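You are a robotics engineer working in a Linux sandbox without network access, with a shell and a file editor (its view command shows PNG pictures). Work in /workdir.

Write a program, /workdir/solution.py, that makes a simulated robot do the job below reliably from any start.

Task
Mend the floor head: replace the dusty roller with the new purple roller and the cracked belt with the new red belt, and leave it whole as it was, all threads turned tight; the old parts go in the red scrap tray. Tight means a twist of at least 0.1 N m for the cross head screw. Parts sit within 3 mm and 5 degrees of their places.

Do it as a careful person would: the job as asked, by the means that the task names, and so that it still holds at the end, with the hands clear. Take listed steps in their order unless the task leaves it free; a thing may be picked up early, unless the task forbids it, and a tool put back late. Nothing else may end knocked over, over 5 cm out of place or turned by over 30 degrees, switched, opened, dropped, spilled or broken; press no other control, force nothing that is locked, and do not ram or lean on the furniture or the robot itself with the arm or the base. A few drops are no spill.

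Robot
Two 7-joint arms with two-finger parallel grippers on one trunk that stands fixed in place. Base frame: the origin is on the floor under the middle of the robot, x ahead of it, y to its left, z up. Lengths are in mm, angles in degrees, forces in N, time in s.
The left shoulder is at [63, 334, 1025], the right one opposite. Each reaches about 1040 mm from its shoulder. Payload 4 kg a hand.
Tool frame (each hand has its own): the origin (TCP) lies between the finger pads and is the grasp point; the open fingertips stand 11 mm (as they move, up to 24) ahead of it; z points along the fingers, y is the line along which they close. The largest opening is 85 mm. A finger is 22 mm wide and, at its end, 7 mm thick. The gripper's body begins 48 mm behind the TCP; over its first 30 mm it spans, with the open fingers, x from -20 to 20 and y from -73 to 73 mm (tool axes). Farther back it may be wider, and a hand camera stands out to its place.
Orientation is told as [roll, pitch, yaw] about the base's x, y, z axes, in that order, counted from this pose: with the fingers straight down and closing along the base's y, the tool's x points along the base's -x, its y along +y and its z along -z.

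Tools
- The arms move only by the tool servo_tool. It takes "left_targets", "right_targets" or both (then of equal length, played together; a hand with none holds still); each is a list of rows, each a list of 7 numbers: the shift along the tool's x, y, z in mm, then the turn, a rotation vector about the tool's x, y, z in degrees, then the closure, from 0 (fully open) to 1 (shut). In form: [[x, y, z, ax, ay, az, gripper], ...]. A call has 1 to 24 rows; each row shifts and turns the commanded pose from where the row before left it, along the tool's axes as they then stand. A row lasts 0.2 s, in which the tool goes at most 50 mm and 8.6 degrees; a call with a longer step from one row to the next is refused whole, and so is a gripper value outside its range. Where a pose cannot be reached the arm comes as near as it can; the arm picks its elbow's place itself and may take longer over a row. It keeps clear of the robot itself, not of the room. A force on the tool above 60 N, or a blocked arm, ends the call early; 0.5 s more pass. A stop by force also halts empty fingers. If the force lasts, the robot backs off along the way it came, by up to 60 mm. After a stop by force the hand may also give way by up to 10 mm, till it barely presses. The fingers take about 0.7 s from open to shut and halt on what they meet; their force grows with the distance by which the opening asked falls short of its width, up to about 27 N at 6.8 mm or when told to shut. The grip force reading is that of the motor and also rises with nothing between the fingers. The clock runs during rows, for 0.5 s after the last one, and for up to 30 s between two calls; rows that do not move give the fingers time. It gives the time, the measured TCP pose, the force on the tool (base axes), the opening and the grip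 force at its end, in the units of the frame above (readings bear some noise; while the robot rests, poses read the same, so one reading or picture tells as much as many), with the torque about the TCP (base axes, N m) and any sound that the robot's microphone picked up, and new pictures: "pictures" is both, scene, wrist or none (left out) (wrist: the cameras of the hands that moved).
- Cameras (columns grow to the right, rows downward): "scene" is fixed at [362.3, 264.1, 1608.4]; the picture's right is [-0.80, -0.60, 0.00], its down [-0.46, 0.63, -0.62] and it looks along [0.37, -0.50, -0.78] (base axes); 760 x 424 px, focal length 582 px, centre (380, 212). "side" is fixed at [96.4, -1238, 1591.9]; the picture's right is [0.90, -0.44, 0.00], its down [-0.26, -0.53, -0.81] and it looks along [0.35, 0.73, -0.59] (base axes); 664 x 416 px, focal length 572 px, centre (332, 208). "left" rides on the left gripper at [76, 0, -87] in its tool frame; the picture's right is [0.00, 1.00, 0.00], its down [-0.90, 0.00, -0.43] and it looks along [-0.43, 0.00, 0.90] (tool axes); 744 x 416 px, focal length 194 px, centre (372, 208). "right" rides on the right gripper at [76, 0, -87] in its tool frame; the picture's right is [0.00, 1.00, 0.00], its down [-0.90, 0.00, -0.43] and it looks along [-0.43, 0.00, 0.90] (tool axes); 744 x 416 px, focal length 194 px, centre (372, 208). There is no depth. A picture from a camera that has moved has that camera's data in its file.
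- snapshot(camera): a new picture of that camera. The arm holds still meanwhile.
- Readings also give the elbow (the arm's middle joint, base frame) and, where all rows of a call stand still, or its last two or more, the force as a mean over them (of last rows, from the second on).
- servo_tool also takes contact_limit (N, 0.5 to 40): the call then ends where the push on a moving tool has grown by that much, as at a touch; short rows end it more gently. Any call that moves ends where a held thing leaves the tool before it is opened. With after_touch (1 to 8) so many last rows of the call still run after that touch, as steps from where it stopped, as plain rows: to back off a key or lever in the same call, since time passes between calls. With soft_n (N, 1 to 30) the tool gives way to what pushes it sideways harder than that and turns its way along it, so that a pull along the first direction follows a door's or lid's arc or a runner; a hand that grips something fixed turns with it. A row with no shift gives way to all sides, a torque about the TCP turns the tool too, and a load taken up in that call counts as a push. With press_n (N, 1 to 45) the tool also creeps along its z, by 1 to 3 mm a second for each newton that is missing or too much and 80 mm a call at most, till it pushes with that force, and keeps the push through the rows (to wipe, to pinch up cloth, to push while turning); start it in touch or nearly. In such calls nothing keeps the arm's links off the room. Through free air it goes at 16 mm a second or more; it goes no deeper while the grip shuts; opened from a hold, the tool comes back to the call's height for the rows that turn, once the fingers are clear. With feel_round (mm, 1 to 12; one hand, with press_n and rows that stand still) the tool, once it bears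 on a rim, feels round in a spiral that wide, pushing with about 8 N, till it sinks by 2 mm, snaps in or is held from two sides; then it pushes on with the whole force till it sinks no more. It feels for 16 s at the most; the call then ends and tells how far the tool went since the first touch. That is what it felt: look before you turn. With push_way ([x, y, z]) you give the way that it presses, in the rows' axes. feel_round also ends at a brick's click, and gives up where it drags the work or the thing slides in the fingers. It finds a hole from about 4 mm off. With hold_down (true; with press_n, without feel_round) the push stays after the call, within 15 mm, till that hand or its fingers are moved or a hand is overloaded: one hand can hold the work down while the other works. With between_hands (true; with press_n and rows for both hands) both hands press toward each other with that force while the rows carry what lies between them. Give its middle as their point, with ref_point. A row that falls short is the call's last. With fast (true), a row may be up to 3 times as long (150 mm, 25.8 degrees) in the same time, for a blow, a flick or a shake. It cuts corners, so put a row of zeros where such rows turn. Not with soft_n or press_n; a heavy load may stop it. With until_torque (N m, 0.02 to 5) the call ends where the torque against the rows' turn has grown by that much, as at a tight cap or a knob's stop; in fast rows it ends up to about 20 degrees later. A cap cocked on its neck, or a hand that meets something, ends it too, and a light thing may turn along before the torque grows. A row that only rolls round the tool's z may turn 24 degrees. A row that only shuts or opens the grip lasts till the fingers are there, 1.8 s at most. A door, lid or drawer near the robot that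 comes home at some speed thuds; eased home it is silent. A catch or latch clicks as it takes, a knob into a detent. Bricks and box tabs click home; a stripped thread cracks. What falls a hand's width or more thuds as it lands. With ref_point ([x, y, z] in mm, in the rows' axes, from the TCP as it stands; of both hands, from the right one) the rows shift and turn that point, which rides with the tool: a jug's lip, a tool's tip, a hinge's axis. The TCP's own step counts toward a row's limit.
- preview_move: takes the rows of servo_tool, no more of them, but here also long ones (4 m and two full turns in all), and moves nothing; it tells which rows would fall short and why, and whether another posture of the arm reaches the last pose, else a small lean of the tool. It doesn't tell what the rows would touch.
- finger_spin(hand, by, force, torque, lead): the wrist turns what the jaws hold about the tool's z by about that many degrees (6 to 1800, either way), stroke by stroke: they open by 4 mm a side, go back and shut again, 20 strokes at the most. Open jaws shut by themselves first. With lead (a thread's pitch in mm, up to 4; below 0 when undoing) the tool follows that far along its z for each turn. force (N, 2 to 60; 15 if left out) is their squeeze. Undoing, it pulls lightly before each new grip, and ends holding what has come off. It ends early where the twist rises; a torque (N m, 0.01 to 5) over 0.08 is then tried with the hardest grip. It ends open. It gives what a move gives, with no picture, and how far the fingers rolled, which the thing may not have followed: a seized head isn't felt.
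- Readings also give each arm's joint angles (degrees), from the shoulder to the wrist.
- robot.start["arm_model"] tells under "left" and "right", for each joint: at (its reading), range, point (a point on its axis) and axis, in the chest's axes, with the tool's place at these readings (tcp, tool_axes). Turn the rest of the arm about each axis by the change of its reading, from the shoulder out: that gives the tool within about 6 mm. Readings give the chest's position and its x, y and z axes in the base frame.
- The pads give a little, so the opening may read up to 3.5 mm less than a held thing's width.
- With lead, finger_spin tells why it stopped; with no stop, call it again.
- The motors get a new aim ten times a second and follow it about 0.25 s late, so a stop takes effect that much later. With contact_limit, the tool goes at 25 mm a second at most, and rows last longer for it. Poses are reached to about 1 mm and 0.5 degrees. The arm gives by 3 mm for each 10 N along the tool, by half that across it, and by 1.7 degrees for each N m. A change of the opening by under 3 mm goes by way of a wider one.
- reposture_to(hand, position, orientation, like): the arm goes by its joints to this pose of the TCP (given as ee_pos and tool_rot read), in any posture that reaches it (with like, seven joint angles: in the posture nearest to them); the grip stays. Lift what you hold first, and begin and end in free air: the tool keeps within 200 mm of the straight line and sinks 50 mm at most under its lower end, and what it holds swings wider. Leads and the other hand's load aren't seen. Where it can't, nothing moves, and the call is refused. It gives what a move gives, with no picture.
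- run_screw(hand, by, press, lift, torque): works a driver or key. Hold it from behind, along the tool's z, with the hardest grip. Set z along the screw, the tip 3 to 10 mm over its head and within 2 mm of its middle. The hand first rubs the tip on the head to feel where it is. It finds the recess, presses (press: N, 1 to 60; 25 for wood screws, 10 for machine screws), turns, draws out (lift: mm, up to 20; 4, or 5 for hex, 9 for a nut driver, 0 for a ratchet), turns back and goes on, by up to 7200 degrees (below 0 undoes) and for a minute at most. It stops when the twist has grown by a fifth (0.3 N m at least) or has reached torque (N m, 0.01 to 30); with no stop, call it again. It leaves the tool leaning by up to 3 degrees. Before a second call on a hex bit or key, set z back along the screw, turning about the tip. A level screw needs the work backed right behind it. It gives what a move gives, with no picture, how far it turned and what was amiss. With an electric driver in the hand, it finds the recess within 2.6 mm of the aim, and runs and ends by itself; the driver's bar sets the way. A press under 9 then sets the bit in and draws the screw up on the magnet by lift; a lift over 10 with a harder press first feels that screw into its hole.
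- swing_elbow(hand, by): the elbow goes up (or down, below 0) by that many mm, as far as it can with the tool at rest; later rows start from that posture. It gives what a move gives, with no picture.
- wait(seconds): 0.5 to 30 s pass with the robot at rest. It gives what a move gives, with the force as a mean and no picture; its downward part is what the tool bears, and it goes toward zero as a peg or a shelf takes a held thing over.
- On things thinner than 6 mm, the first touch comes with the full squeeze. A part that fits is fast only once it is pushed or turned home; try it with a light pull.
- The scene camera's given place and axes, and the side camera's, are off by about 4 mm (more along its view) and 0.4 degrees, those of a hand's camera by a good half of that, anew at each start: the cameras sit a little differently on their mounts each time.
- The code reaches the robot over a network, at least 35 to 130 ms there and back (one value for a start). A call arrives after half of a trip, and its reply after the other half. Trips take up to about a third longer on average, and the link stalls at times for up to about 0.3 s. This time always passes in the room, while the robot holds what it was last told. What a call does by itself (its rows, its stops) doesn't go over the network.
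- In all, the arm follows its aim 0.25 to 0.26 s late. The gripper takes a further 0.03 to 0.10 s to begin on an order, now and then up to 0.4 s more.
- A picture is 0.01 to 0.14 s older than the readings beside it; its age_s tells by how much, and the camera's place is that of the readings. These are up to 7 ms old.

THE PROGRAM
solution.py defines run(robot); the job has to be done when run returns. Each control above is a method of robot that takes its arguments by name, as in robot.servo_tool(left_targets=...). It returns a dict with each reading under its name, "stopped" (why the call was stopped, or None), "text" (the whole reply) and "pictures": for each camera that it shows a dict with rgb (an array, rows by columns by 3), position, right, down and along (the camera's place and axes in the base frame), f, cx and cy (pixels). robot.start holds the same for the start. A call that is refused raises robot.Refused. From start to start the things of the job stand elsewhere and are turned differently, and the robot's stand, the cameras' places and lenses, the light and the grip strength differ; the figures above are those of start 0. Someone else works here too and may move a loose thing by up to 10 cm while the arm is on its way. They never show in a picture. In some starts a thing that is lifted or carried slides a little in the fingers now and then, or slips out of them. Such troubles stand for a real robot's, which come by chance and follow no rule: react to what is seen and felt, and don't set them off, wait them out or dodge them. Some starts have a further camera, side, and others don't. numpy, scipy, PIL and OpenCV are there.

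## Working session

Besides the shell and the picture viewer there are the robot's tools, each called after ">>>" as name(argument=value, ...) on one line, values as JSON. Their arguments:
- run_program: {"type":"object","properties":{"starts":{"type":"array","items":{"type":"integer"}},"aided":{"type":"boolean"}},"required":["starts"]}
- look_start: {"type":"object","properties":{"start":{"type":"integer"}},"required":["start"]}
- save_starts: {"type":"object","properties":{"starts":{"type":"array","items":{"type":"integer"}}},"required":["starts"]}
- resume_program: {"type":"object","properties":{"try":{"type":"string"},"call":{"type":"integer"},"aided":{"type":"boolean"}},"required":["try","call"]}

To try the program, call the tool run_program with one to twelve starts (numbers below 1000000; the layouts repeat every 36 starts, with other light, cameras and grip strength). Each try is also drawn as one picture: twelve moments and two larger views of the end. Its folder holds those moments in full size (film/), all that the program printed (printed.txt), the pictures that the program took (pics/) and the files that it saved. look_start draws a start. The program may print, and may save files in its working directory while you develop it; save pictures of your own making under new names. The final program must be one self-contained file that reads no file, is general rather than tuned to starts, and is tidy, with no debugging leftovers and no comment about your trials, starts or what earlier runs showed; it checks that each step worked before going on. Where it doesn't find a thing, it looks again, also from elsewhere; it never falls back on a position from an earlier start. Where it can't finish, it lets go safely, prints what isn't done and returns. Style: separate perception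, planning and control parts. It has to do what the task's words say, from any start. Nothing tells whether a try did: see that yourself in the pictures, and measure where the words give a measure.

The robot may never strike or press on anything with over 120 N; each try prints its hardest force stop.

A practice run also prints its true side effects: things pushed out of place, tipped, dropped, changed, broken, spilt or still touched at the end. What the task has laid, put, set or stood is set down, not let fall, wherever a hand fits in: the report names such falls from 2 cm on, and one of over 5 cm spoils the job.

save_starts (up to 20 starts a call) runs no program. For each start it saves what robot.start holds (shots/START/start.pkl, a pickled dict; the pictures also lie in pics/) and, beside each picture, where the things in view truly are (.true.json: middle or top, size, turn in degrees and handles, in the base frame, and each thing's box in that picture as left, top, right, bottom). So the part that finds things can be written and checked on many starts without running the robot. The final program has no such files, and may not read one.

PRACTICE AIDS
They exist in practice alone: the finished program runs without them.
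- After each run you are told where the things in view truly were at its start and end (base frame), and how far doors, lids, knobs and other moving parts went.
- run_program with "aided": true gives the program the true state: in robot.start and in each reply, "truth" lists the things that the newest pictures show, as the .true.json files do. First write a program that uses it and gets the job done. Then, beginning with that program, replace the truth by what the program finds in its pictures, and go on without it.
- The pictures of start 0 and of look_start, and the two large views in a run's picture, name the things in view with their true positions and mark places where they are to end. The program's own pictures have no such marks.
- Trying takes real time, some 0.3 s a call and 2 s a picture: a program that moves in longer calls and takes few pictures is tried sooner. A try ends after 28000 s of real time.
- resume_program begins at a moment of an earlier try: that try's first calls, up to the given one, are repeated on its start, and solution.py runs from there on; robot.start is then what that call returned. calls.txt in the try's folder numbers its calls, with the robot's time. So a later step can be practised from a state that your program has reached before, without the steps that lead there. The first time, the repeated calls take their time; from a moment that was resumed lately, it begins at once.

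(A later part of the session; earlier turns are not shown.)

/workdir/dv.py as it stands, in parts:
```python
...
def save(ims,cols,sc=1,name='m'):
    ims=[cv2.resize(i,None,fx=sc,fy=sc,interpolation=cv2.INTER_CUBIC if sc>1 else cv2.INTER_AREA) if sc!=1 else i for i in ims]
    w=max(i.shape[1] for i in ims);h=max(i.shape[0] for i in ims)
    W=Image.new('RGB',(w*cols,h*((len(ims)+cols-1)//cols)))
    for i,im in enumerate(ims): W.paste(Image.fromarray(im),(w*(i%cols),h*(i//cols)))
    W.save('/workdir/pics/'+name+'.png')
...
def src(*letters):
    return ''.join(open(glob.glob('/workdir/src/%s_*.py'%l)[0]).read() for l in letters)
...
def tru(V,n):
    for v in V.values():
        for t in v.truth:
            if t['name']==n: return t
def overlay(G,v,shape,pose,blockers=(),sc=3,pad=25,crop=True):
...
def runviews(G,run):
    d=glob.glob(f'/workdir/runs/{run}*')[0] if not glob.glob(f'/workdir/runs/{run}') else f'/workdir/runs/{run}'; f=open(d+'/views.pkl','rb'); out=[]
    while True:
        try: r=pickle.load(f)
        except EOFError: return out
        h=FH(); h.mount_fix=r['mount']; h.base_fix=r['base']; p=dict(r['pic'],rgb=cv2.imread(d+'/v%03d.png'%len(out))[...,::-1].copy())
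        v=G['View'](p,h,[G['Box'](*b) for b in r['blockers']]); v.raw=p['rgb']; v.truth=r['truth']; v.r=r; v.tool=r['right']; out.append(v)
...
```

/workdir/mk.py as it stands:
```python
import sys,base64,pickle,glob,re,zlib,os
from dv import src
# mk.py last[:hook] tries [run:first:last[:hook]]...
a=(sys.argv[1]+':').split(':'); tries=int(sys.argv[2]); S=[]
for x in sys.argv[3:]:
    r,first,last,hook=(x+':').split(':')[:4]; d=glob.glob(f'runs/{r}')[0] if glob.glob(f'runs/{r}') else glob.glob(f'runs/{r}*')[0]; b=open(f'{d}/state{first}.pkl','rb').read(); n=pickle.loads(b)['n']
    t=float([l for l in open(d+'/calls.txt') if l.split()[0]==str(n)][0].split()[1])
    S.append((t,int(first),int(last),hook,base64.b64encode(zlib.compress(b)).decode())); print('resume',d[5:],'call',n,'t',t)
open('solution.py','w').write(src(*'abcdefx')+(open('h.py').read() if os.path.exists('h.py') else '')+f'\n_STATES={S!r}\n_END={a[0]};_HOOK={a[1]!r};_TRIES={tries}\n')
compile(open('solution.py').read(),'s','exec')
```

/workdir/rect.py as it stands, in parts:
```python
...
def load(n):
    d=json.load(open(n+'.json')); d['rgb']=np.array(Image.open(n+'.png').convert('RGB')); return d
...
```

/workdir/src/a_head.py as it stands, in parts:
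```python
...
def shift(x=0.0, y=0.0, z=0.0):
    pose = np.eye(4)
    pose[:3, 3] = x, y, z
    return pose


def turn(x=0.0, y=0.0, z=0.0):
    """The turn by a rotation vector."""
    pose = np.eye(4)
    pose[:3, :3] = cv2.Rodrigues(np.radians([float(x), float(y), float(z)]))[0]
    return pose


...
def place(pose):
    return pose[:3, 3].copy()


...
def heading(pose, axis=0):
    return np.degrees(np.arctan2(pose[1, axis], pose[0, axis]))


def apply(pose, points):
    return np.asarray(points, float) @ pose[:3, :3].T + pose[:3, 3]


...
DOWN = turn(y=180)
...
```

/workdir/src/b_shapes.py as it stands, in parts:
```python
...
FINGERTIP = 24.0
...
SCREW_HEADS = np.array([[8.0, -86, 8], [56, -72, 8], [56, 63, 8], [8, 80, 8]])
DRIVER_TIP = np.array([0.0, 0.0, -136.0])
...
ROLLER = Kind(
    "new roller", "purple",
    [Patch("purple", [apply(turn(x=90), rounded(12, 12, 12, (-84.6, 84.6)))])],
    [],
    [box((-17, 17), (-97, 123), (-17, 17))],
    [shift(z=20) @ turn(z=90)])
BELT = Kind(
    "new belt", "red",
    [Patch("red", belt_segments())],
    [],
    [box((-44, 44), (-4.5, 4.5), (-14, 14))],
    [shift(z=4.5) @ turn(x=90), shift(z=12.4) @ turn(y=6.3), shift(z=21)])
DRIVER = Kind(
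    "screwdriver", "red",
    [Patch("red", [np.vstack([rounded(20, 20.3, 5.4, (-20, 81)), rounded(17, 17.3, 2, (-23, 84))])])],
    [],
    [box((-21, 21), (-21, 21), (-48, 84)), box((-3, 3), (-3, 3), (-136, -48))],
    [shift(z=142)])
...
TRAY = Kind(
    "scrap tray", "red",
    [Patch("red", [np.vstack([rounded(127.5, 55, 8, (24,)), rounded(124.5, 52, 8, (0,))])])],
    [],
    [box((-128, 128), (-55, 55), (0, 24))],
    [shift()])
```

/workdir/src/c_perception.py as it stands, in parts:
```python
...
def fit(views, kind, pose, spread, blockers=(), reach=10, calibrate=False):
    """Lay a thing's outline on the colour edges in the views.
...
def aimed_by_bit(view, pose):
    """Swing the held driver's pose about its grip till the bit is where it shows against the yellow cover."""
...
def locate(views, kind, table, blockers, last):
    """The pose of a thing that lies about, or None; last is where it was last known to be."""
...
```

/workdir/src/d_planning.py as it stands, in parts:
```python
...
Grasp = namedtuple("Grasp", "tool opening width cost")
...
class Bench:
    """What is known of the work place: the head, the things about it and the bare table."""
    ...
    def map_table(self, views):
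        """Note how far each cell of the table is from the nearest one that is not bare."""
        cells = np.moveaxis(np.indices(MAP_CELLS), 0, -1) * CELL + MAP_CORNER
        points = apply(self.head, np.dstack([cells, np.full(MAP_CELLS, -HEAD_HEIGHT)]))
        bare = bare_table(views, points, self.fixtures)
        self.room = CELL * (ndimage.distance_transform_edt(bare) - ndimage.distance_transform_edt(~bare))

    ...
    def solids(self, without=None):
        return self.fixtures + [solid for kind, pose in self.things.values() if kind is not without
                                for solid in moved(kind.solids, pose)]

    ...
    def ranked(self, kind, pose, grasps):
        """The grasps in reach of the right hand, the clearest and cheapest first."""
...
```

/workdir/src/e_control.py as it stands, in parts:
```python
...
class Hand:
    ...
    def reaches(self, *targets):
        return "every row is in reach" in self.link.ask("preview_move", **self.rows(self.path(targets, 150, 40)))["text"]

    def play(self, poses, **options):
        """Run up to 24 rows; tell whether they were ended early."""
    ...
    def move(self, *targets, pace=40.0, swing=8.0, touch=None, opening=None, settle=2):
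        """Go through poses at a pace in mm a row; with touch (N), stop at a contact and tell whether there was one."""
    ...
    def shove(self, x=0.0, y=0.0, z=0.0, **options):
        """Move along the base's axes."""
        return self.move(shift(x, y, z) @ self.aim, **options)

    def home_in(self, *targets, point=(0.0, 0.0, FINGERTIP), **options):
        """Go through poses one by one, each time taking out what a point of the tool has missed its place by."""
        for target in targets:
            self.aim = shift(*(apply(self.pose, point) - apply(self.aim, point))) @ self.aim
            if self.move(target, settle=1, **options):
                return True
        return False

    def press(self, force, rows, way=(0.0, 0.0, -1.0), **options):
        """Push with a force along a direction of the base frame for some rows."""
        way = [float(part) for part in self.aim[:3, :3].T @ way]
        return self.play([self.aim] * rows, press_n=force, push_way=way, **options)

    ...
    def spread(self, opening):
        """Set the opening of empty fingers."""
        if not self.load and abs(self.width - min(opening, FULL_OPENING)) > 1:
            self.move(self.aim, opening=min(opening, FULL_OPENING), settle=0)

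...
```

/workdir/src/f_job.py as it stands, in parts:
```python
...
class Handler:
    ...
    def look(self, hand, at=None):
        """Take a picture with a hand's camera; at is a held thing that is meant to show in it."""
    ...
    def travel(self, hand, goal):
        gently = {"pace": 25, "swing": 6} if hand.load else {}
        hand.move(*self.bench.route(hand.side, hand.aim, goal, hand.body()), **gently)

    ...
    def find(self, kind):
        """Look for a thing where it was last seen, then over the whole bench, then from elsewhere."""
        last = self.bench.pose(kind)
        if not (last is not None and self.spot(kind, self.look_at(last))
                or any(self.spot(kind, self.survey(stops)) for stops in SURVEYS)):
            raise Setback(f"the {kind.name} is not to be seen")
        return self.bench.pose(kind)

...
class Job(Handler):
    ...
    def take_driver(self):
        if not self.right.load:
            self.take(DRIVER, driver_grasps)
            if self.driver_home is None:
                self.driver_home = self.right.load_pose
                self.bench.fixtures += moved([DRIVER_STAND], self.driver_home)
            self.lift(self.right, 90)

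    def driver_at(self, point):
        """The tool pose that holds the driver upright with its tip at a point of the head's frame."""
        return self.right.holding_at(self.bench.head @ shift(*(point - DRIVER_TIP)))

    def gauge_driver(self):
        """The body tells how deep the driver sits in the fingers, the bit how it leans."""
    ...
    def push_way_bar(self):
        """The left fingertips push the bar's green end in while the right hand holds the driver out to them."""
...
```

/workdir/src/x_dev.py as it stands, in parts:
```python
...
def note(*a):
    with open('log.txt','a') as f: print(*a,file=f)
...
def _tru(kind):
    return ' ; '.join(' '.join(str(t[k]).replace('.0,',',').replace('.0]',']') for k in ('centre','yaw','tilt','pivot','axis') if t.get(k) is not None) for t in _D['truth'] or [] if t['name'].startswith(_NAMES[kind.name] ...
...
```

View /workdir/pics/m.png

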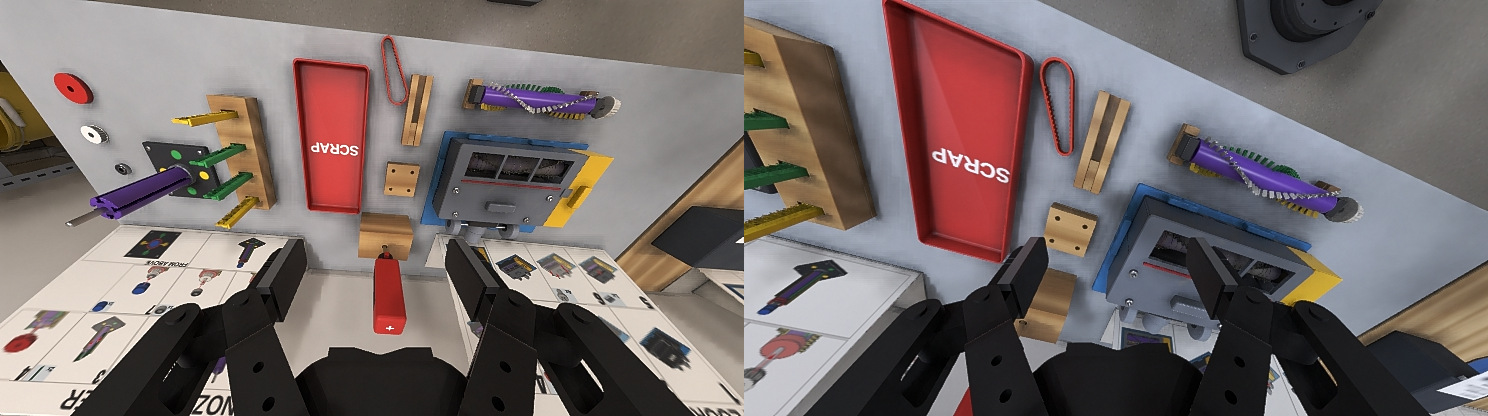

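```bash
cd /workdir && grep -A42 "STEP 3" runs/037_start26/log.txt | tail -17 | cut -c1-130;  grep -A33 "STEP 3" runs/037_start12/log.txt | tail -6 | cut -c1-130; grep -n "press\|in:" runs/02[5-9]*/printed.txt runs/030*/printed.txt | head -3; sed -n 78,100p runs/026_start26/solution.py; grep -E "^(p|q|in|run)" runs/026_start26/printed.txt | cut -c1-150 | head -30
```

```text
TIP [ 624.3 -150.4  797.5] [ 0.1  0.6 -0.4] | T  [624, -150, 847] [624, -150, 798] [0.02, 0, 1]
116 r 11  690.6,-358.6,944.5   -1.3,-56.3,0.8 F 0.6,0.2,-2.9 M -0.01,0.01,-0.02 w 41.9 
117 r 5 c 687.6,-352.6,941.3   -1.3,-56.3,0.9 F -0.6,0.2,-3 M 0.03,0.01,-0.01 w 41.9 
118 r 4 c 688,-352.7,936.1   -1.3,-56.3,0.9 F -0.6,-0.5,-2.6 M -0.01,0.02,-0.01 w 41.9 
119 r 8 c 688,-353.4,929.7   -1.2,-56.4,0.8 F 0.3,-0.3,-2.6 M 0.07,0,-0.03 w 41.9 row 6: touch
120 r 6 pp 688.2,-353.2,928.7   -1.1,-56.7,0.7 F -0.2,0.2,5.3 M 0.02,0.07,-0.04 w 41.9 
121 r 10 pp 688.3,-353.3,926.6   -1.1,-56.7,0.7 F 0.4,0.1,5.1 M -0.04,0.02,0.02 w 41.9 
122 r 24 ppu 689.4,-352.8,923.5   -1.2,-57,0.5 F 3.5,0.5,3 M 0.13,-0.24,0 w 41.9 
heights [ 1.  -1.1] False
123 r 6  686.8,-353.8,939.9   -1.5,-56.3,0.5 F 0.1,0.1,-2.6 M -0.05,0.01,-0.01 w 41.9 
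124 r 11  619.5,-143.5,940.2   -0.6,-56.3,0.3 F 0,0.3,-3.7 M -0.01,0.01,-0.02 w 41.9 
125 VIEW 25 right
TIP [ 622.9 -144.   801.9] [-0.   0.6 -0.2] | T  [623, -144, 851] [622, -144, 802] [0.02, 0, 1]
126 r 11  693.6,-353,945.7   -0.2,-56.9,0 F -0.1,-0.3,-3.7 M -0.04,0.03,-0.01 w 41.9 
127 r 5 c 687.4,-354.7,938.7   -0.2,-56.9,0 F -1,-0.3,-3.3 M -0.01,-0.02,0.01 w 41.9 
128 r 4 c 689.9,-352.5,933.9   -0.2,-56.9,0 F -0.7,-0.4,-3.2 M 0,0,-0.02 w 41.9 
129 r 7 c 690,-353.8,924.4   -0.2,-56.8,0 F 0.1,0.5,-2.8 M -0.02,0.03,-0.03 w 41.9 row 7: touch
117 r 4 c 690.5,-353.3,940.5   -1.1,-54.2,1.1 F 0,-0.2,-2.5 M -0.02,0.03,0.01 w 42.2 
118 r 4 c 690.2,-354,934.5   -1.1,-54.2,1.1 F -0.1,0.2,-4 M -0.01,0.01,0.02 w 42.2 
119 r 7 c 690.1,-354.1,929.4   -1,-54.2,1.1 F 0.1,-0.4,-2.8 M 0.01,0.05,0.02 w 42.2 row 4: touch
120 r 6 pp 690.8,-353.9,927.5   -0.6,-54.6,0.7 F -0.4,0.3,5.4 M 0.06,0.07,0 w 42.2 
121 r 10 pp 690.5,-353.9,925.4   -0.5,-54.8,0.6 F -1.5,0.4,6.8 M 0.14,0.06,0 w 42.2 
122 r 24 ppu 691.4,-353.8,922.3   -0.5,-55.2,0.3 F 3.6,-0.4,3.2 M -0.03,-0.23,-0.03 w 42.2 
    A.rel([0,0,-25],step=2,contact_limit=3,settle=0,tag='dn'); press(A,8,6,soft_n=1); A.show('p'); A.cp=A.p; A.cR=A.R
    A.grip(35); A.rel([0,0,60]); A.cp=A.p; A.cR=A.R; A.move([715,-260,840],Z,g=0); tr(A.snap('a5'),'plate','head screw')
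    A.move([680,-400,950],Z,g=0); A.move([700,-460,950],RD)
    A.move(dpos(829,-462,726)-RD[:,2]*60); A.snap('a6')
    A.move(dpos(829,-462,726),step=20,tag='at'); A.grip(0)
    A.move(dpos(829,-461,815),step=15,tag='up')
    R=rz(80)@RD
    A.move([700,-330,1000],rz(30)@RD); A.move([620,-150,1000],R,tag='show')
    RL=rz(80)@rpy(0,75,0); u=rz(80)@[1,0,0]; bar=A.cp+R[:,2]*6+[0,0,-34]
    B.last=A.last; tipto(B,bar+u*120,RL,g=1); A.snap('a7')
    tipto(B,bar+u*40,RL)
    tipto(B,bar+u*5,RL,step=2,contact_limit=4,settle=0,tag='push')
    tipto(B,bar+u*150,RL); o=A.snap('a8'); tr(o,'shaft','way bar','driver')
    A.last=B.last; A.move([680,-300,1000],RD)
    for i,(x,y) in enumerate(SCREWS):
        A.move(dpos(x,y,812),step=25); t=np.array(tg(A.snap('s%d'%i),'shaft')['pivot'])
        A.rel([x-t[0],y-t[1],798-t[2]],tag='over'); tr(A.snap('t%d'%i),'shaft')
        A.rel([0,0,-14],step=2,contact_limit=2,settle=0)
        for k in range(4): press(A,10,10); A.show('p')
        A.cp=A.p; A.rel([0,0,20],step=5)
        tr(A.snap('u%d'%i),'head screw','shaft')
p r t 502.6 [715.2, -275.9, 809.1] [-0.6, 0.1, 89.8] F [-0.3, 0.2, 6.8] M [0.04, 0.12, 0.09] w 16.0 22.1 | 
push l t 533.2 [629.2, -100.4, 968.2] [1.3, 75.1, 81.0] F [1.1, 0.0, 0.3] M [-0.01, 0.01, 0.0] w 0.0 12.3 | heard: click / stopped in row 12 (left han
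p r t 545.4 [690.5, -353.9, 925.4] [-0.5, -55.3, 0.2] F [-0.7, 0.7, 5.8] M [0.01, 0.07, 0.02] w 42.0 21.9 | 
p r t 547.9 [690.7, -354.1, 923.3] [-0.4, -55.3, 0.1] F [-0.6, 0.3, 6.7] M [0.06, 0.11, 0.0] w 42.0 21.0 | 
p r t 550.4 [691.7, -353.3, 922.0] [-0.7, -55.7, 0.7] F [1.2, -0.1, 5.3] M [-0.01, -0.12, 0.33] w 42.0 21.0 | 
p r t 553.0 [691.9, -353.6, 921.2] [-0.4, -55.9, 0.3] F [1.1, 0.1, 4.6] M [0.1, -0.2, 0.08] w 42.0 21.7 | 
p r t 562.1 [736.9, -338.9, 925.7] [-0.9, -55.2, 0.4] F [-1.5, -0.5, 6.0] M [-0.03, 0.12, 0.03] w 42.0 21.9 | 
p r t 564.7 [736.7, -339.0, 923.6] [-0.9, -55.2, 0.4] F [-0.5, -0.6, 5.1] M [-0.09, 0.09, 0.03] w 42.0 21.3 | 
p r t 567.2 [738.1, -339.2, 922.2] [-0.8, -55.5, 0.6] F [-1.1, -1.5, 5.8] M [0.06, -0.26, 0.12] w 42.0 22.1 | 
p r t 569.8 [738.1, -338.8, 920.5] [-1.1, -55.6, 0.9] F [1.0, -0.6, 5.4] M [-0.17, -0.1, 0.33] w 42.0 21.8 | 
p r t 579.5 [734.2, -203.6, 924.2] [-0.9, -55.2, 0.5] F [-0.5, -1.0, 6.6] M [-0.12, 0.09, -0.01] w 42.0 20.9 | 
p r t 582.1 [734.0, -204.0, 922.2] [-0.9, -55.2, 0.5] F [-1.4, -0.9, 5.4] M [-0.11, 0.11, 0.04] w 42.0 22.0 | 
p r t 584.6 [733.7, -203.4, 920.1] [-0.8, -55.7, 0.6] F [-0.6, 1.0, 7.5] M [-0.17, 0.22, -0.05] w 42.0 21.5 | 
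p r t 587.2 [734.7, -204.2, 918.8] [-0.6, -55.4, 0.5] F [1.3, -0.1, 5.4] M [0.24, 0.26, 0.13] w 42.0 21.4 | 
p r t 596.3 [681.8, -185.6, 922.1] [-1.5, -55.1, 0.9] F [-1.3, -2.1, 5.1] M [-0.31, 0.11, 0.01] w 42.0 22.5 | 
p r t 598.9 [682.2, -185.8, 919.1] [-1.4, -55.1, 0.8] F [-1.1, -1.4, 5.4] M [-0.25, 0.07, -0.01] w 42.0 21.8 | 
p r t 601.4 [683.3, -185.7, 918.7] [-1.7, -55.6, 1.6] F [1.9, -1.9, 7.8] M [-0.11, 0.41, 0.07] w 42.0 22.3 | 
p r t 604.0 [682.5, -185.0, 916.9] [-1.2, -55.2, 0.8] F [0.0, -0.9, 6.9] M [-0.32, -0.04, 0.02] w 42.0 22.1 | 
```

```bash
cd /workdir && python - <<'E'
from dv import *
exec(src(*'abc')); G=globals()
V=runviews(G,'037_start12'); ims=[]
for i in (24,29,30,31,32):
    v=V[i]; P=v.tool@v.r['grip']; t=tru({0:v},'electric cross screwdriver shaft'); c=tru({0:v},'electric cross screwdriver')['centre']
    F=fit([v],DRIVER,P,(.1,.5,6,0,0,0),reach=14); Q=aimed_by_bit(v,F.pose)
    a=np.array(c)-t['pivot']; a/=norm(a); o=np.array(t['pivot'])+136*a
    print(F[1:],'origin est',place(Q),'true',o,'in tool',apply(inv(v.tool),o))
    ims.append(overlay(G,v,DRIVER.shape,Q,sc=3,crop=False)[60:900,950:1300])
save(ims,5,0.8)
E
```

```text
(0.7563025210084033, 90) origin est [ 624.24 -150.78  934.65] true [ 625.21 -149.89  935.99] in tool [-0.34 -0.31  4.89]
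(0.6444444444444445, 58) origin est [ 623.7  -146.46  939.18] true [ 625.11 -145.    940.  ] in tool [-14.98  -0.01  -5.17]
(0.15555555555555556, 14) origin est [ 624.14 -148.37  934.16] true [ 627.1  -146.34  941.79] in tool [-20.57   0.27  -7.62]
(0.31, 31) origin est [ 622.81 -147.    930.52] true [ 626.86 -144.89  942.82] in tool [-21.77   0.17  -7.58]
(0.32989690721649484, 32) origin est [ 622.44 -147.08  938.63] true [ 629.1 -144.   949.4] in tool [-23.83   0.18  -5.91]
```

View /workdir/pics/m.png

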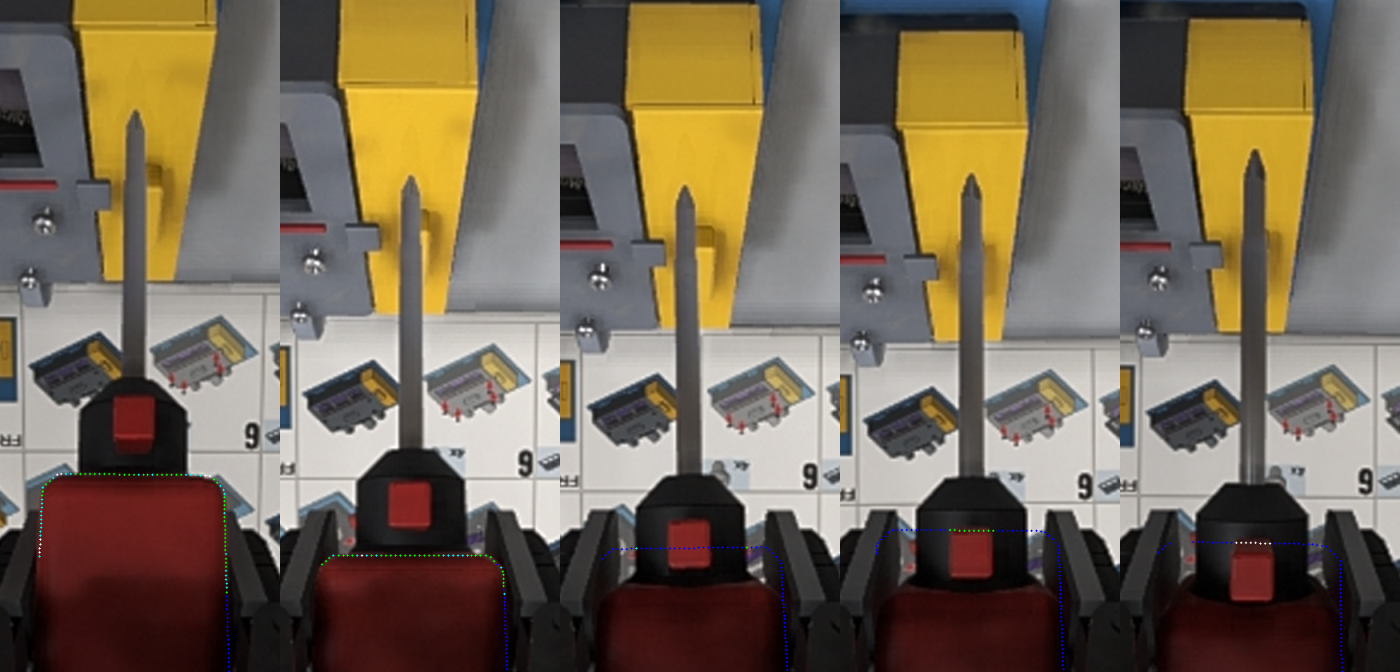

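```bash
cd /workdir && cat > h.py <<'E'
def belt(job,S):
    h=job.right
    for along,pitch,opening in ((-18,0,0),(-18,20,0),(0,0,0),(0,-20,0),(-8,0,23),(-8,0,0.1),(15,0,18.5)):
      try:
        pose=job.find(BELT); level=shift(*place(pose)[:2],job.bench.table)@turn(z=heading(pose)); gs=[]
        f=lambda yaw: shift(0,0,11*np.sin(np.radians(abs(pitch)))-3)@turn(y=pitch)@turn(z=yaw)@DOWN@shift(z=-FINGERTIP)
        for yaw in (0,180):
            if opening: gs.append(Grasp(shift(along)@f(yaw),37-0.21*(along+17),0,0))
            else: gs+=[Grasp(shift(along,s*(14.2-0.105*(along+28)))@turn(z=-6*s)@f(yaw),12,0,0) for s in (1,-1)]
        g=next(g for g in job.bench.ranked(BELT,level,gs) if h.reaches(level@g.tool)); T=level@g.tool
        h.spread(g.opening); job.travel(h,T@shift(z=-40)); h.home_in(T@shift(z=-25),T,pace=4,touch=2); h.move(h.aim@shift(z=-1),settle=0)
        note('TEST',along,pitch,opening)
        h.move(h.aim,opening=opening); h.shove(z=12,pace=3)
        job.look(h); note(_tru(BELT)); h.move(h.aim,settle=20)
        job.look(h); note(_tru(BELT))
        h.shove(z=-11,pace=3,touch=3)
      except Setback as e: note('SB',e)
      h.spread(g.opening); h.shove(z=40)
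def tight(job,S):
    h=job.right; job.take_driver(); job.push_way_bar()
    for point,rate,after in zip(SCREW_HEADS,(0.2,0.5,0.5,1.0),(0,0,2,2)):
        job.gauge_driver()
        above, *way_down = (job.driver_at(point + (0, 0, height + 5)) for height in (14, 8, 3, -9))
        job.travel(h, above); tip=apply(h.load.grip, DRIVER_TIP)
        h.home_in(*way_down, point=tip, pace=2, touch=2)
        note('TEST',rate,after); h.press(10,6); h.press(10,14)
        c=shift(*apply(h.aim,tip)); P=[c@turn(z=-rate*(i+1))@inv(c)@h.aim for i in range(16)]
        P+=[shift(z=4*(i+1))@P[-1] for i in range(after)]
        h.play(P,press_n=10,push_way=[float(p) for p in h.aim[:3,:3].T@(0,0,-1)],until_torque=0.12,**({'after_touch':after} if after else {}))
        h.shove(z=24,pace=6)
    job.gauge_driver()
E
python mk.py 14 1 037_start34:0:0:belt 037_start26:3:3:tight
```

```text
Traceback (most recent call last):
  File "/workdir/mk.py", line 6, in <module>
    r,first,last,hook=(x+':').split(':')[:4]; d=glob.glob(f'runs/{r}')[0] if glob.glob(f'runs/{r}') else glob.glob(f'runs/{r}*')[0]; b=open(f'{d}/state{first}.pkl','rb').read(); n=pickle.loads(b)['n']
                                                                                                                                       ~~~~^^^^^^^^^^^^^^^^^^^^^^^^^^^^^^
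FileNotFoundError: [Errno 2] No such file or directory: 'runs/037_start34/state0.pkl'
```

>>> resume_program(try="037_start34", call=29, aided=true)

```text
start 34: the program crashed; ended at 66 s after 0 calls; force stops 0; side effects: none; picture: runs/038_start34/film.png
truly, at the start (base frame, mm): purple roller middle [552.0, -298.0, 743.0], turned -90.0 degrees; red belt middle [566.0, -533.0, 724.0], turned 171.0 degrees; yellow belt cover middle [685.0, -196.0, 767.0], turned -90.0 degrees; grey sole plate middle [685.0, -313.0, 786.0], turned -90.0 degrees; dusty roller middle [647.0, -303.0, 760.0], turned -90.0 degrees; scrap top [658.0, -620.0, 724.0], turned -90.0 degrees; address label middle [713.0, 200.0, 795.0], turned -90.0 degrees; electric cross screwdriver middle [829.0, -510.0, 879.0], turned -90.0 degrees; red scrap tray middle [658.0, -620.0, 732.0], turned -90.0 degrees; blue mailer right inner wall middle [560.0, 331.0, 721.0], turned to 0.0 degrees (shut 90.0, open 0.0); yellow bristle strip middle [610.0, -775.0, 785.0], turned -90.0 degrees; label feeder middle [761.0, 200.0, 757.0], turned -90.0 degrees; way bar (green end pushed in: it drives in; red: o middle [834.0, -510.0, 828.0], slid to -5.0 (shut -5.0, open 5.0); green bristle strip middle [660.0, -775.0, 785.0], turned -90.0 degrees; blue mailer right wall top middle [560.0, 365.0, 721.0], turned to 0.0 degrees (shut 90.0, open 0.0)
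truly, at the end (base frame, mm): purple roller middle [552.0, -298.0, 743.0], turned -90.0 degrees; red belt middle [566.0, -533.0, 724.0], turned 171.0 degrees; yellow belt cover middle [685.0, -196.0, 767.0], turned -90.0 degrees; grey sole plate middle [685.0, -313.0, 786.0], turned -90.0 degrees; dusty roller middle [647.0, -303.0, 760.0], turned -90.0 degrees; scrap top [658.0, -620.0, 724.0], turned -90.0 degrees; blue mailer right front ear middle [476.0, 411.0, 721.0], turned to -0.0 degrees (shut 90.0, open 0.0); blue mailer right inner wall middle [560.0, 331.0, 721.0], turned to 0.0 degrees (shut 90.0, open 0.0); blue mailer right wall top middle [560.0, 365.0, 721.0], turned to 0.0 degrees (shut 90.0, open 0.0); blue mailer right outer wall middle [560.0, 400.0, 721.0], turned to -0.0 degrees (shut 90.0, open 0.0); electric cross screwdriver middle [829.0, -510.0, 879.0], turned -90.0 degrees; address label middle [713.0, 200.0, 795.0], turned -90.0 degrees; red scrap tray middle [658.0, -620.0, 732.0], turned -90.0 degrees; blue mailer right back ear middle [644.0, 411.0, 721.0], turned to 0.0 degrees (shut 90.0, open 0.0); way bar (green end pushed in: it drives in; red: o middle [834.0, -510.0, 828.0], slid to -5.0 (shut -5.0, open 5.0); blue mailer front wall middle [475.0, 530.0, 721.0], turned to 0.0 degrees (shut 90.0, open 0.0)
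truly, parts that move: blue mailer right inner wall turns from 90 (shut) to 0 (open) degrees: 0 at the start, 0 to 0 on the way, 0 at the end; way bar (green end pushed in: it drives in; red: o slides from -5 (shut) to 5 (open) mm: -5 at the start, -5 to -5 on the way, -5 at the end; blue mailer right wall top turns from 90 (shut) to 0 (open) degrees: 0 at the start, 0 to 0 on the way, 0 at the end; blue mailer right front ear turns from 90 (shut) to 0 (open) degrees: -0 at the start, -0 to -0 on the way, -0 at the end; blue mailer right outer wall turns from 90 (shut) to 0 (open) degrees: -0 at the start, -0 to -0 on the way, -0 at the end; blue mailer right back ear turns from 90 (shut) to 0 (open) degrees: 0 at the start, 0 to 0 on the way, 0 at the end; blue mailer front wall turns from 90 (shut) to 0 (open) degrees: 0 at the start, 0 to 0 on the way, 0 at the end; electric cross screwdriver shaft turns from 0 (shut) to 360 (open) degrees: 0 at the start, 0 to 0 on the way, 0 at the end
Traceback (most recent call last):
  File "solution.py", line 1398, in run
    _,_FIRST,_LAST,hook,st=min(_STATES,key=lambda s:abs(s[0]-robot.start['t'])); _restore(job,_pk.loads(_zl.decompress(_b64.b64decode(st))))
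                           ~~~^^^^^^^^^^^^^^^^^^^^^^^^^^^^^^^^^^^^^^^^^^^^^^^^^
ValueError: min() iterable argument is empty
```

>>> resume_program(try="037_start26", call=91, aided=true)

```text
start 26: the program crashed; ended at 186 s after 0 calls; force stops 0; side effects: none; picture: runs/039_start26/film.png
truly, at the start (base frame, mm): purple roller middle [552.0, -248.0, 743.0], turned -90.0 degrees; red belt middle [584.0, -435.0, 741.0], turned -90.0 degrees; yellow belt cover middle [685.0, -146.0, 767.0], turned -90.0 degrees; grey sole plate middle [685.0, -263.0, 786.0], turned -90.0 degrees; dusty roller middle [647.0, -253.0, 760.0], turned -90.0 degrees; scrap top [658.0, -570.0, 724.0], turned -90.0 degrees; electric cross screwdriver middle [829.0, -460.0, 879.0], turned -90.0 degrees; red scrap tray middle [658.0, -570.0, 732.0], turned -90.0 degrees; yellow bristle strip middle [610.0, -725.0, 785.0], turned -90.0 degrees
truly, at the end (base frame, mm): purple roller middle [552.0, -248.0, 743.0], turned -90.0 degrees; red belt middle [584.0, -435.0, 741.0], turned -90.0 degrees; yellow belt cover middle [685.0, -146.0, 767.0], turned -90.0 degrees; grey sole plate middle [685.0, -263.0, 786.0], turned -90.0 degrees; cross head screw middle [741.0, -340.0, 786.0], turned -114.0 degrees; dusty roller middle [647.0, -253.0, 760.0], turned -90.0 degrees; scrap top [658.0, -570.0, 724.0], turned -90.0 degrees; electric cross screwdriver middle [831.0, -459.0, 879.0], turned -90.0 degrees; way bar (green end pushed in: it drives in; red: o middle [835.0, -459.0, 828.0], slid to -5.0 (shut -5.0, open 5.0); electric cross screwdriver shaft middle [828.0, -459.0, 775.0], turned to 10917.7 degrees (shut 0.0, open 360.0); red scrap tray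 middle [658.0, -570.0, 732.0], turned -90.0 degrees; yellow bristle strip middle [760.0, -725.0, 785.0], turned -90.0 degrees; green bristle strip middle [710.0, -725.0, 785.0], turned -90.0 degrees; green bristle strip middle [660.0, -725.0, 785.0], turned -90.0 degrees; leaflet middle [897.0, -170.0, 868.0], turned -89.0 degrees; yellow bristle strip middle [610.0, -725.0, 785.0], turned -90.0 degrees
truly, parts that move: blue mailer right inner wall turns from 90 (shut) to 0 (open) degrees: 0 at the start, 0 to 0 on the way, 0 at the end; blue mailer right wall top turns from 90 (shut) to 0 (open) degrees: 0 at the start, 0 to 0 on the way, 0 at the end; blue mailer right front ear turns from 90 (shut) to 0 (open) degrees: -0 at the start, -0 to -0 on the way, -0 at the end; blue mailer right outer wall turns from 90 (shut) to 0 (open) degrees: -0 at the start, -0 to -0 on the way, -0 at the end; blue mailer right back ear turns from 90 (shut) to 0 (open) degrees: 0 at the start, 0 to 0 on the way, 0 at the end; blue mailer front wall turns from 90 (shut) to 0 (open) degrees: 0 at the start, 0 to 0 on the way, 0 at the end; way bar (green end pushed in: it drives in; red: o slides from -5 (shut) to 5 (open) mm: -5 at the start, -5 to -5 on the way, -5 at the end; electric cross screwdriver shaft turns from 0 (shut) to 360 (open) degrees: 10917.7 at the start, 10917.7 to 10917.7 on the way, 10917.7 at the end
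Traceback (most recent call last):
  File "solution.py", line 1398, in run
    _,_FIRST,_LAST,hook,st=min(_STATES,key=lambda s:abs(s[0]-robot.start['t'])); _restore(job,_pk.loads(_zl.decompress(_b64.b64decode(st))))
                           ~~~^^^^^^^^^^^^^^^^^^^^^^^^^^^^^^^^^^^^^^^^^^^^^^^^^
ValueError: min() iterable argument is empty
```

```bash
cd /workdir; grep -A7 TEST runs/038*/log.txt | grep -v VIEW | sed -E 's/ M \S+//; s/   \S+ F/ F/' | cut -c1-70 | tr '\n' '|' | sed 's/TEST/\nTEST/g'; echo; grep -E "TEST|TIP| pp" runs/039*/log.txt | cut -c1-220
```

```text
grep: runs/038*/log.txt: No such file or directory
grep: runs/039*/log.txt: No such file or directory
```

```bash
cd /workdir && python - <<'E'
from dv import *
exec(src(*'abcd')); G=globals()
V=runviews(G,'037_start34'); st=pickle.load(open('runs/034_start13/state1.pkl','rb'))
r=V[13].r
for v in V[:8]: v.hand.mount_fix=r['mount']
B=Bench(r['head']); B.map_table(V[:8])
for k in (DRIVER,TRAY,ROLLER,BELT): B.note(k,locate(V[:8],k,B.table,B.solids(k),None))
st['B']=dict(vars(B),things={n:p for n,(k,p) in B.things.items()},fixtures=[tuple(b) for b in B.fixtures]); st['H']['right']['mount_fix']=r['mount']
pickle.dump(st,open('runs/037_start34/state0.pkl','wb'))
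E
python mk.py 14 1 037_start34:0:0:belt 037_start26:3:3:tight
```

```text
resume 037_start34 call 29 t 66.2
resume 037_start26 call 91 t 186.2
```

>>> resume_program(try="037_start34", call=29, aided=true)

```text
start 34: the program ran to its end; ended at 244 s after 132 calls; force stops 0; side effects: none; picture: runs/040_start34/film.png
truly, at the start (base frame, mm): purple roller middle [552.0, -298.0, 743.0], turned -90.0 degrees; red belt middle [566.0, -533.0, 724.0], turned 171.0 degrees; yellow belt cover middle [685.0, -196.0, 767.0], turned -90.0 degrees; grey sole plate middle [685.0, -313.0, 786.0], turned -90.0 degrees; dusty roller middle [647.0, -303.0, 760.0], turned -90.0 degrees; scrap top [658.0, -620.0, 724.0], turned -90.0 degrees; address label middle [713.0, 200.0, 795.0], turned -90.0 degrees; electric cross screwdriver middle [829.0, -510.0, 879.0], turned -90.0 degrees; red scrap tray middle [658.0, -620.0, 732.0], turned -90.0 degrees; blue mailer right inner wall middle [560.0, 331.0, 721.0], turned to 0.0 degrees (shut 90.0, open 0.0); yellow bristle strip middle [610.0, -775.0, 785.0], turned -90.0 degrees; label feeder middle [761.0, 200.0, 757.0], turned -90.0 degrees; way bar (green end pushed in: it drives in; red: o middle [834.0, -510.0, 828.0], slid to -5.0 (shut -5.0, open 5.0); green bristle strip middle [660.0, -775.0, 785.0], turned -90.0 degrees; blue mailer right wall top middle [560.0, 365.0, 721.0], turned to 0.0 degrees (shut 90.0, open 0.0)
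truly, at the end (base frame, mm): purple roller middle [552.0, -298.0, 743.0], turned -90.0 degrees; red belt middle [567.0, -539.0, 724.0], turned 173.0 degrees; yellow belt cover middle [685.0, -196.0, 767.0], turned -90.0 degrees; grey sole plate middle [685.0, -313.0, 786.0], turned -90.0 degrees; dusty roller middle [647.0, -303.0, 760.0], turned -90.0 degrees; scrap top [658.0, -620.0, 724.0], turned -90.0 degrees; red scrap tray middle [658.0, -620.0, 732.0], turned -90.0 degrees; yellow bristle strip middle [610.0, -775.0, 785.0], turned -90.0 degrees; green bristle strip middle [660.0, -775.0, 785.0], turned -90.0 degrees; electric cross screwdriver middle [829.0, -510.0, 879.0], turned -90.0 degrees; green bristle strip middle [710.0, -775.0, 785.0], turned -90.0 degrees; yellow bristle strip middle [760.0, -775.0, 785.0], turned -90.0 degrees; blue mailer right front ear middle [476.0, 411.0, 721.0], turned to -0.0 degrees (shut 90.0, open 0.0); blue mailer right inner wall middle [560.0, 331.0, 721.0], turned to 0.0 degrees (shut 90.0, open 0.0); blue mailer right wall top middle [560.0, 365.0, 721.0], turned to 0.0 degrees (shut 90.0, open 0.0); blue mailer right outer wall middle [560.0, 400.0, 721.0], turned to -0.0 degrees (shut 90.0, open 0.0)
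truly, parts that move: blue mailer right inner wall turns from 90 (shut) to 0 (open) degrees: 0 at the start, 0 to 0 on the way, 0 at the end; way bar (green end pushed in: it drives in; red: o slides from -5 (shut) to 5 (open) mm: -5 at the start, -5 to -5 on the way, -5 at the end; blue mailer right wall top turns from 90 (shut) to 0 (open) degrees: 0 at the start, 0 to 0 on the way, 0 at the end; blue mailer right front ear turns from 90 (shut) to 0 (open) degrees: -0 at the start, -0 to -0 on the way, -0 at the end; blue mailer right outer wall turns from 90 (shut) to 0 (open) degrees: -0 at the start, -0 to -0 on the way, -0 at the end; blue mailer right back ear turns from 90 (shut) to 0 (open) degrees: 0 at the start, 0 to 0 on the way, 0 at the end; blue mailer front wall turns from 90 (shut) to 0 (open) degrees: 0 at the start, 0 to 0 on the way, 0 at the end; electric cross screwdriver shaft turns from 0 (shut) to 360 (open) degrees: 0 at the start, 0 to 0 on the way, 0 at the end
ok []
```

>>> resume_program(try="037_start26", call=91, aided=true)

```text
start 26: the program crashed; ended at 287 s after 51 calls; force stops 0; side effects: fh driver power is still touched; picture: runs/041_start26/film.png
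truly, at the start (base frame, mm): purple roller middle [552.0, -248.0, 743.0], turned -90.0 degrees; red belt middle [584.0, -435.0, 741.0], turned -90.0 degrees; yellow belt cover middle [685.0, -146.0, 767.0], turned -90.0 degrees; grey sole plate middle [685.0, -263.0, 786.0], turned -90.0 degrees; dusty roller middle [647.0, -253.0, 760.0], turned -90.0 degrees; scrap top [658.0, -570.0, 724.0], turned -90.0 degrees; electric cross screwdriver middle [829.0, -460.0, 879.0], turned -90.0 degrees; red scrap tray middle [658.0, -570.0, 732.0], turned -90.0 degrees; yellow bristle strip middle [610.0, -725.0, 785.0], turned -90.0 degrees
truly, at the end (base frame, mm): purple roller middle [552.0, -248.0, 743.0], turned -90.0 degrees; red belt middle [584.0, -435.0, 741.0], turned -90.0 degrees; yellow belt cover middle [685.0, -146.0, 767.0], turned -90.0 degrees; grey sole plate middle [685.0, -263.0, 786.0], turned -90.0 degrees; cross head screw middle [741.0, -205.0, 786.0], turned 72.0 degrees; cross head screw middle [741.0, -340.0, 781.0], turned 0.0 degrees; dusty roller middle [647.0, -253.0, 760.0], turned -90.0 degrees; scrap top [658.0, -570.0, 724.0], turned -90.0 degrees; electric cross screwdriver middle [741.0, -207.0, 945.0], turned -90.0 degrees; way bar (green end pushed in: it drives in; red: o middle [737.0, -207.0, 895.0], slid to 5.0 (shut -5.0, open 5.0); electric cross screwdriver shaft middle [743.0, -207.0, 841.0], turned to 5691.4 degrees (shut 0.0, open 360.0); leaflet middle [897.0, -170.0, 868.0], turned -89.0 degrees; blue mailer right inner wall middle [560.0, 381.0, 721.0], turned to 0.0 degrees (shut 90.0, open 0.0); blue mailer right wall top middle [560.0, 415.0, 721.0], turned to 0.0 degrees (shut 90.0, open 0.0); blue mailer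 right front ear middle [476.0, 461.0, 721.0], turned to -0.0 degrees (shut 90.0, open 0.0); address label middle [713.0, 250.0, 795.0], turned -90.0 degrees
truly, parts that move: way bar (green end pushed in: it drives in; red: o slides from -5 (shut) to 5 (open) mm: -5 at the start, -5 to 5 on the way, 5 at the end; electric cross screwdriver shaft turns from 0 (shut) to 360 (open) degrees: 10917.7 at the start, 5691.4 to 10917.7 on the way, 5691.4 at the end; blue mailer right inner wall turns from 90 (shut) to 0 (open) degrees: 0 at the start, 0 to 0 on the way, 0 at the end; blue mailer right wall top turns from 90 (shut) to 0 (open) degrees: 0 at the start, 0 to 0 on the way, 0 at the end; blue mailer right front ear turns from 90 (shut) to 0 (open) degrees: -0 at the start, -0 to -0 on the way, -0 at the end; blue mailer right outer wall turns from 90 (shut) to 0 (open) degrees: -0 at the start, -0 to -0 on the way, -0 at the end; blue mailer right back ear turns from 90 (shut) to 0 (open) degrees: 0 at the start, 0 to 0 on the way, 0 at the end
Traceback (most recent call last):
  File "solution.py", line 1400, in run
    if hook: S=globals()[hook](job,S) or []
               ~~~~~~~~~~~~~~~^^^^^^^
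  File "solution.py", line 1440, in tight
    h.play(P,press_n=10,push_way=[float(p) for p in h.aim[:3,:3].T@(0,0,-1)],until_torque=0.12,**({'after_touch':after} if after else {}))
    ~~~~~~^^^^^^^^^^^^^^^^^^^^^^^^^^^^^^^^^^^^^^^^^^^^^^^^^^^^^^^^^^^^^^^^^^^^^^^^^^^^^^^^^^^^^^^^^^^^^^^^^^^^^^^^^^^^^^^^^^^^^^^^^^^^^^^^
  File "solution.py", line 785, in play
    reply = self.link.act("servo_tool", **self.rows(poses), **options)
  File "solution.py", line 723, in act
    self.reply = self.ask(control, **arguments)
                 ~~~~~~~~^^^^^^^^^^^^^^^^^^^^^^
  File "solution.py", line 1337, in _ask2
    try: r=_ask(self,control,**k)
           ~~~~^^^^^^^^^^^^^^^^^^
  File "solution.py", line 720, in ask
    raise Setback(f"the robot refused a call ({refusal})") from None
<run_path>.Setback: the robot refused a call (after_touch goes with contact_limit, without reach_with, and is less than the rows)
```

```bash
cd /workdir; grep -A7 TEST runs/040*/log.txt | grep -v VIEW | sed -E 's/ M \S+//; s/   \S+ F \S+//' | cut -c1-70 | tr '\n' '|' | sed 's/TEST/\nTEST/g'; echo; grep -E "TEST|TIP| pp" runs/041*/log.txt | cut -c1-220
```

```text
TEST -18 0 0|42 r 3  544.3,-527.7,745.1 w 2.6 |43 r 6  544.5,-527.9,757.5 w 2.6 |[566, -534, 737] -170.0 90|45 r 21  544.5,-527.9,757.5 w 2.6 |[566, -534, 737] -166.0 90|--|
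TEST -18 20 0|61 r 3  553.7,-526.1,747.4 w 2.3 |62 r 6  553.8,-526.1,759.6 w 2.3 |[567, -535, 737] -154.0 90|64 r 21  553.7,-526.1,759.4 w 2.3 |[567, -535, 737] -157.0 90|--|
TEST 0 0 0|80 r 3  563.2,-525.4,745.5 w 2.5 |81 r 6  563.5,-525.1,757.4 w 2.5 |[568, -536, 737] -150.0 90|83 r 21  563.4,-525,757.3 w 2.5 |[568, -536, 737] -141.0 90|--|
TEST 0 -20 0|99 r 3  554.1,-529.4,747.6 w 2.5 |100 r 6  554.1,-529.5,759.3 w 2.5 |[568, -538, 737] -68.0 90|102 r 21  554,-529.5,759.3 w 2.5 |[568, -538, 737] -70.0 90|--|
TEST -8 0 23|117 r 3  560,-540.5,768.1 w 22.9 |118 r 6  559.6,-540.3,779 w 22.9 |[568, -537, 724] 173.0 90|120 r 21  559.6,-540.3,778.9 w 22.9 |[568, -537, 724] 173.0 90|--|
TEST -8 0 0.1|135 r 3  559.3,-541.1,767.8 w 0.2 |136 r 6  559.2,-541.4,779.5 w 0.2 |[568, -537, 724] 173.0 90|138 r 21  559.1,-541.4,779.3 w 0.2 |[568, -537, 724] 173.0 90|--|
TEST 15 0 18.5|154 r 3  581.1,-533.4,744.7 w 24.6 |155 r 6  580.5,-533.9,756.8 w 24.6 |[567, -539, 737] -79.0 89|157 r 21  580.4,-533.9,756.7 w 24.6 |[567, -539, 737] -80.0 90|
TIP [ 623.2 -151.7  798.5] [-0.1  0.6 -0.3] | T  [624, -152, 848] [623, -152, 798] [0.01, 0, 1]
TEST 0.2 0
120 r 6 pp 687.9,-353.6,928.4   -0.3,-56.6,0 F -1.1,1.1,4.9 M 0.05,0.2,0.01 w 41.9 
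121 r 14 pp 687.6,-353.7,925.7   -0.3,-56.7,-0.1 F -1.1,0.3,6.5 M 0.06,0.16,-0.03 w 41.9 
122 r 16 ppu 687.9,-353.6,923.9   -0.3,-56.8,-0.7 F -0.7,-0.9,-2.1 M -0.01,0.06,0.06 w 41.9 row 7: the torque grew by the amount asked; the commanded pose is now the measured one
TIP [ 623.  -144.9  800. ] [-0.2  0.1  0.2] | T  [622, -145, 849] [622, -145, 800] [0.01, 0.01, 1]
TEST 0.5 0
130 r 6 pp 737,-339.1,928.4   -0.6,-56.5,0.8 F -0.1,-0.1,5.8 M -0.03,0.13,0.03 w 41.9 
131 r 14 pp 737.7,-339,925.5   -0.6,-56.4,0.8 F -1.2,-0.3,6.1 M -0.01,0.15,0 w 41.9 
132 r 16 ppu 738.4,-339.4,924.4   -0.5,-56.4,-1.7 F -0.6,-0.2,-0.1 M -0.1,-0.23,0 w 41.9 row 7: the torque grew by the amount asked; the commanded pose is now the measured one
TIP [ 618.7 -147.6  800.1] [-0.2  0.9  0.2] | T  [619, -147, 849] [618, -148, 800] [0.02, 0, 1]
TEST 0.5 2
140 r 6 pp 736.1,-207.2,934.1   -0.6,-57.8,0.6 F 0.9,-1.6,6.4 M -0.29,-0.05,-0.01 w 41.9 
141 r 14 pp 735.8,-206.8,934.1   -0.7,-57.7,0.7 F -1.1,-1.7,6.8 M -0.31,0.03,0 w 41.9 
```

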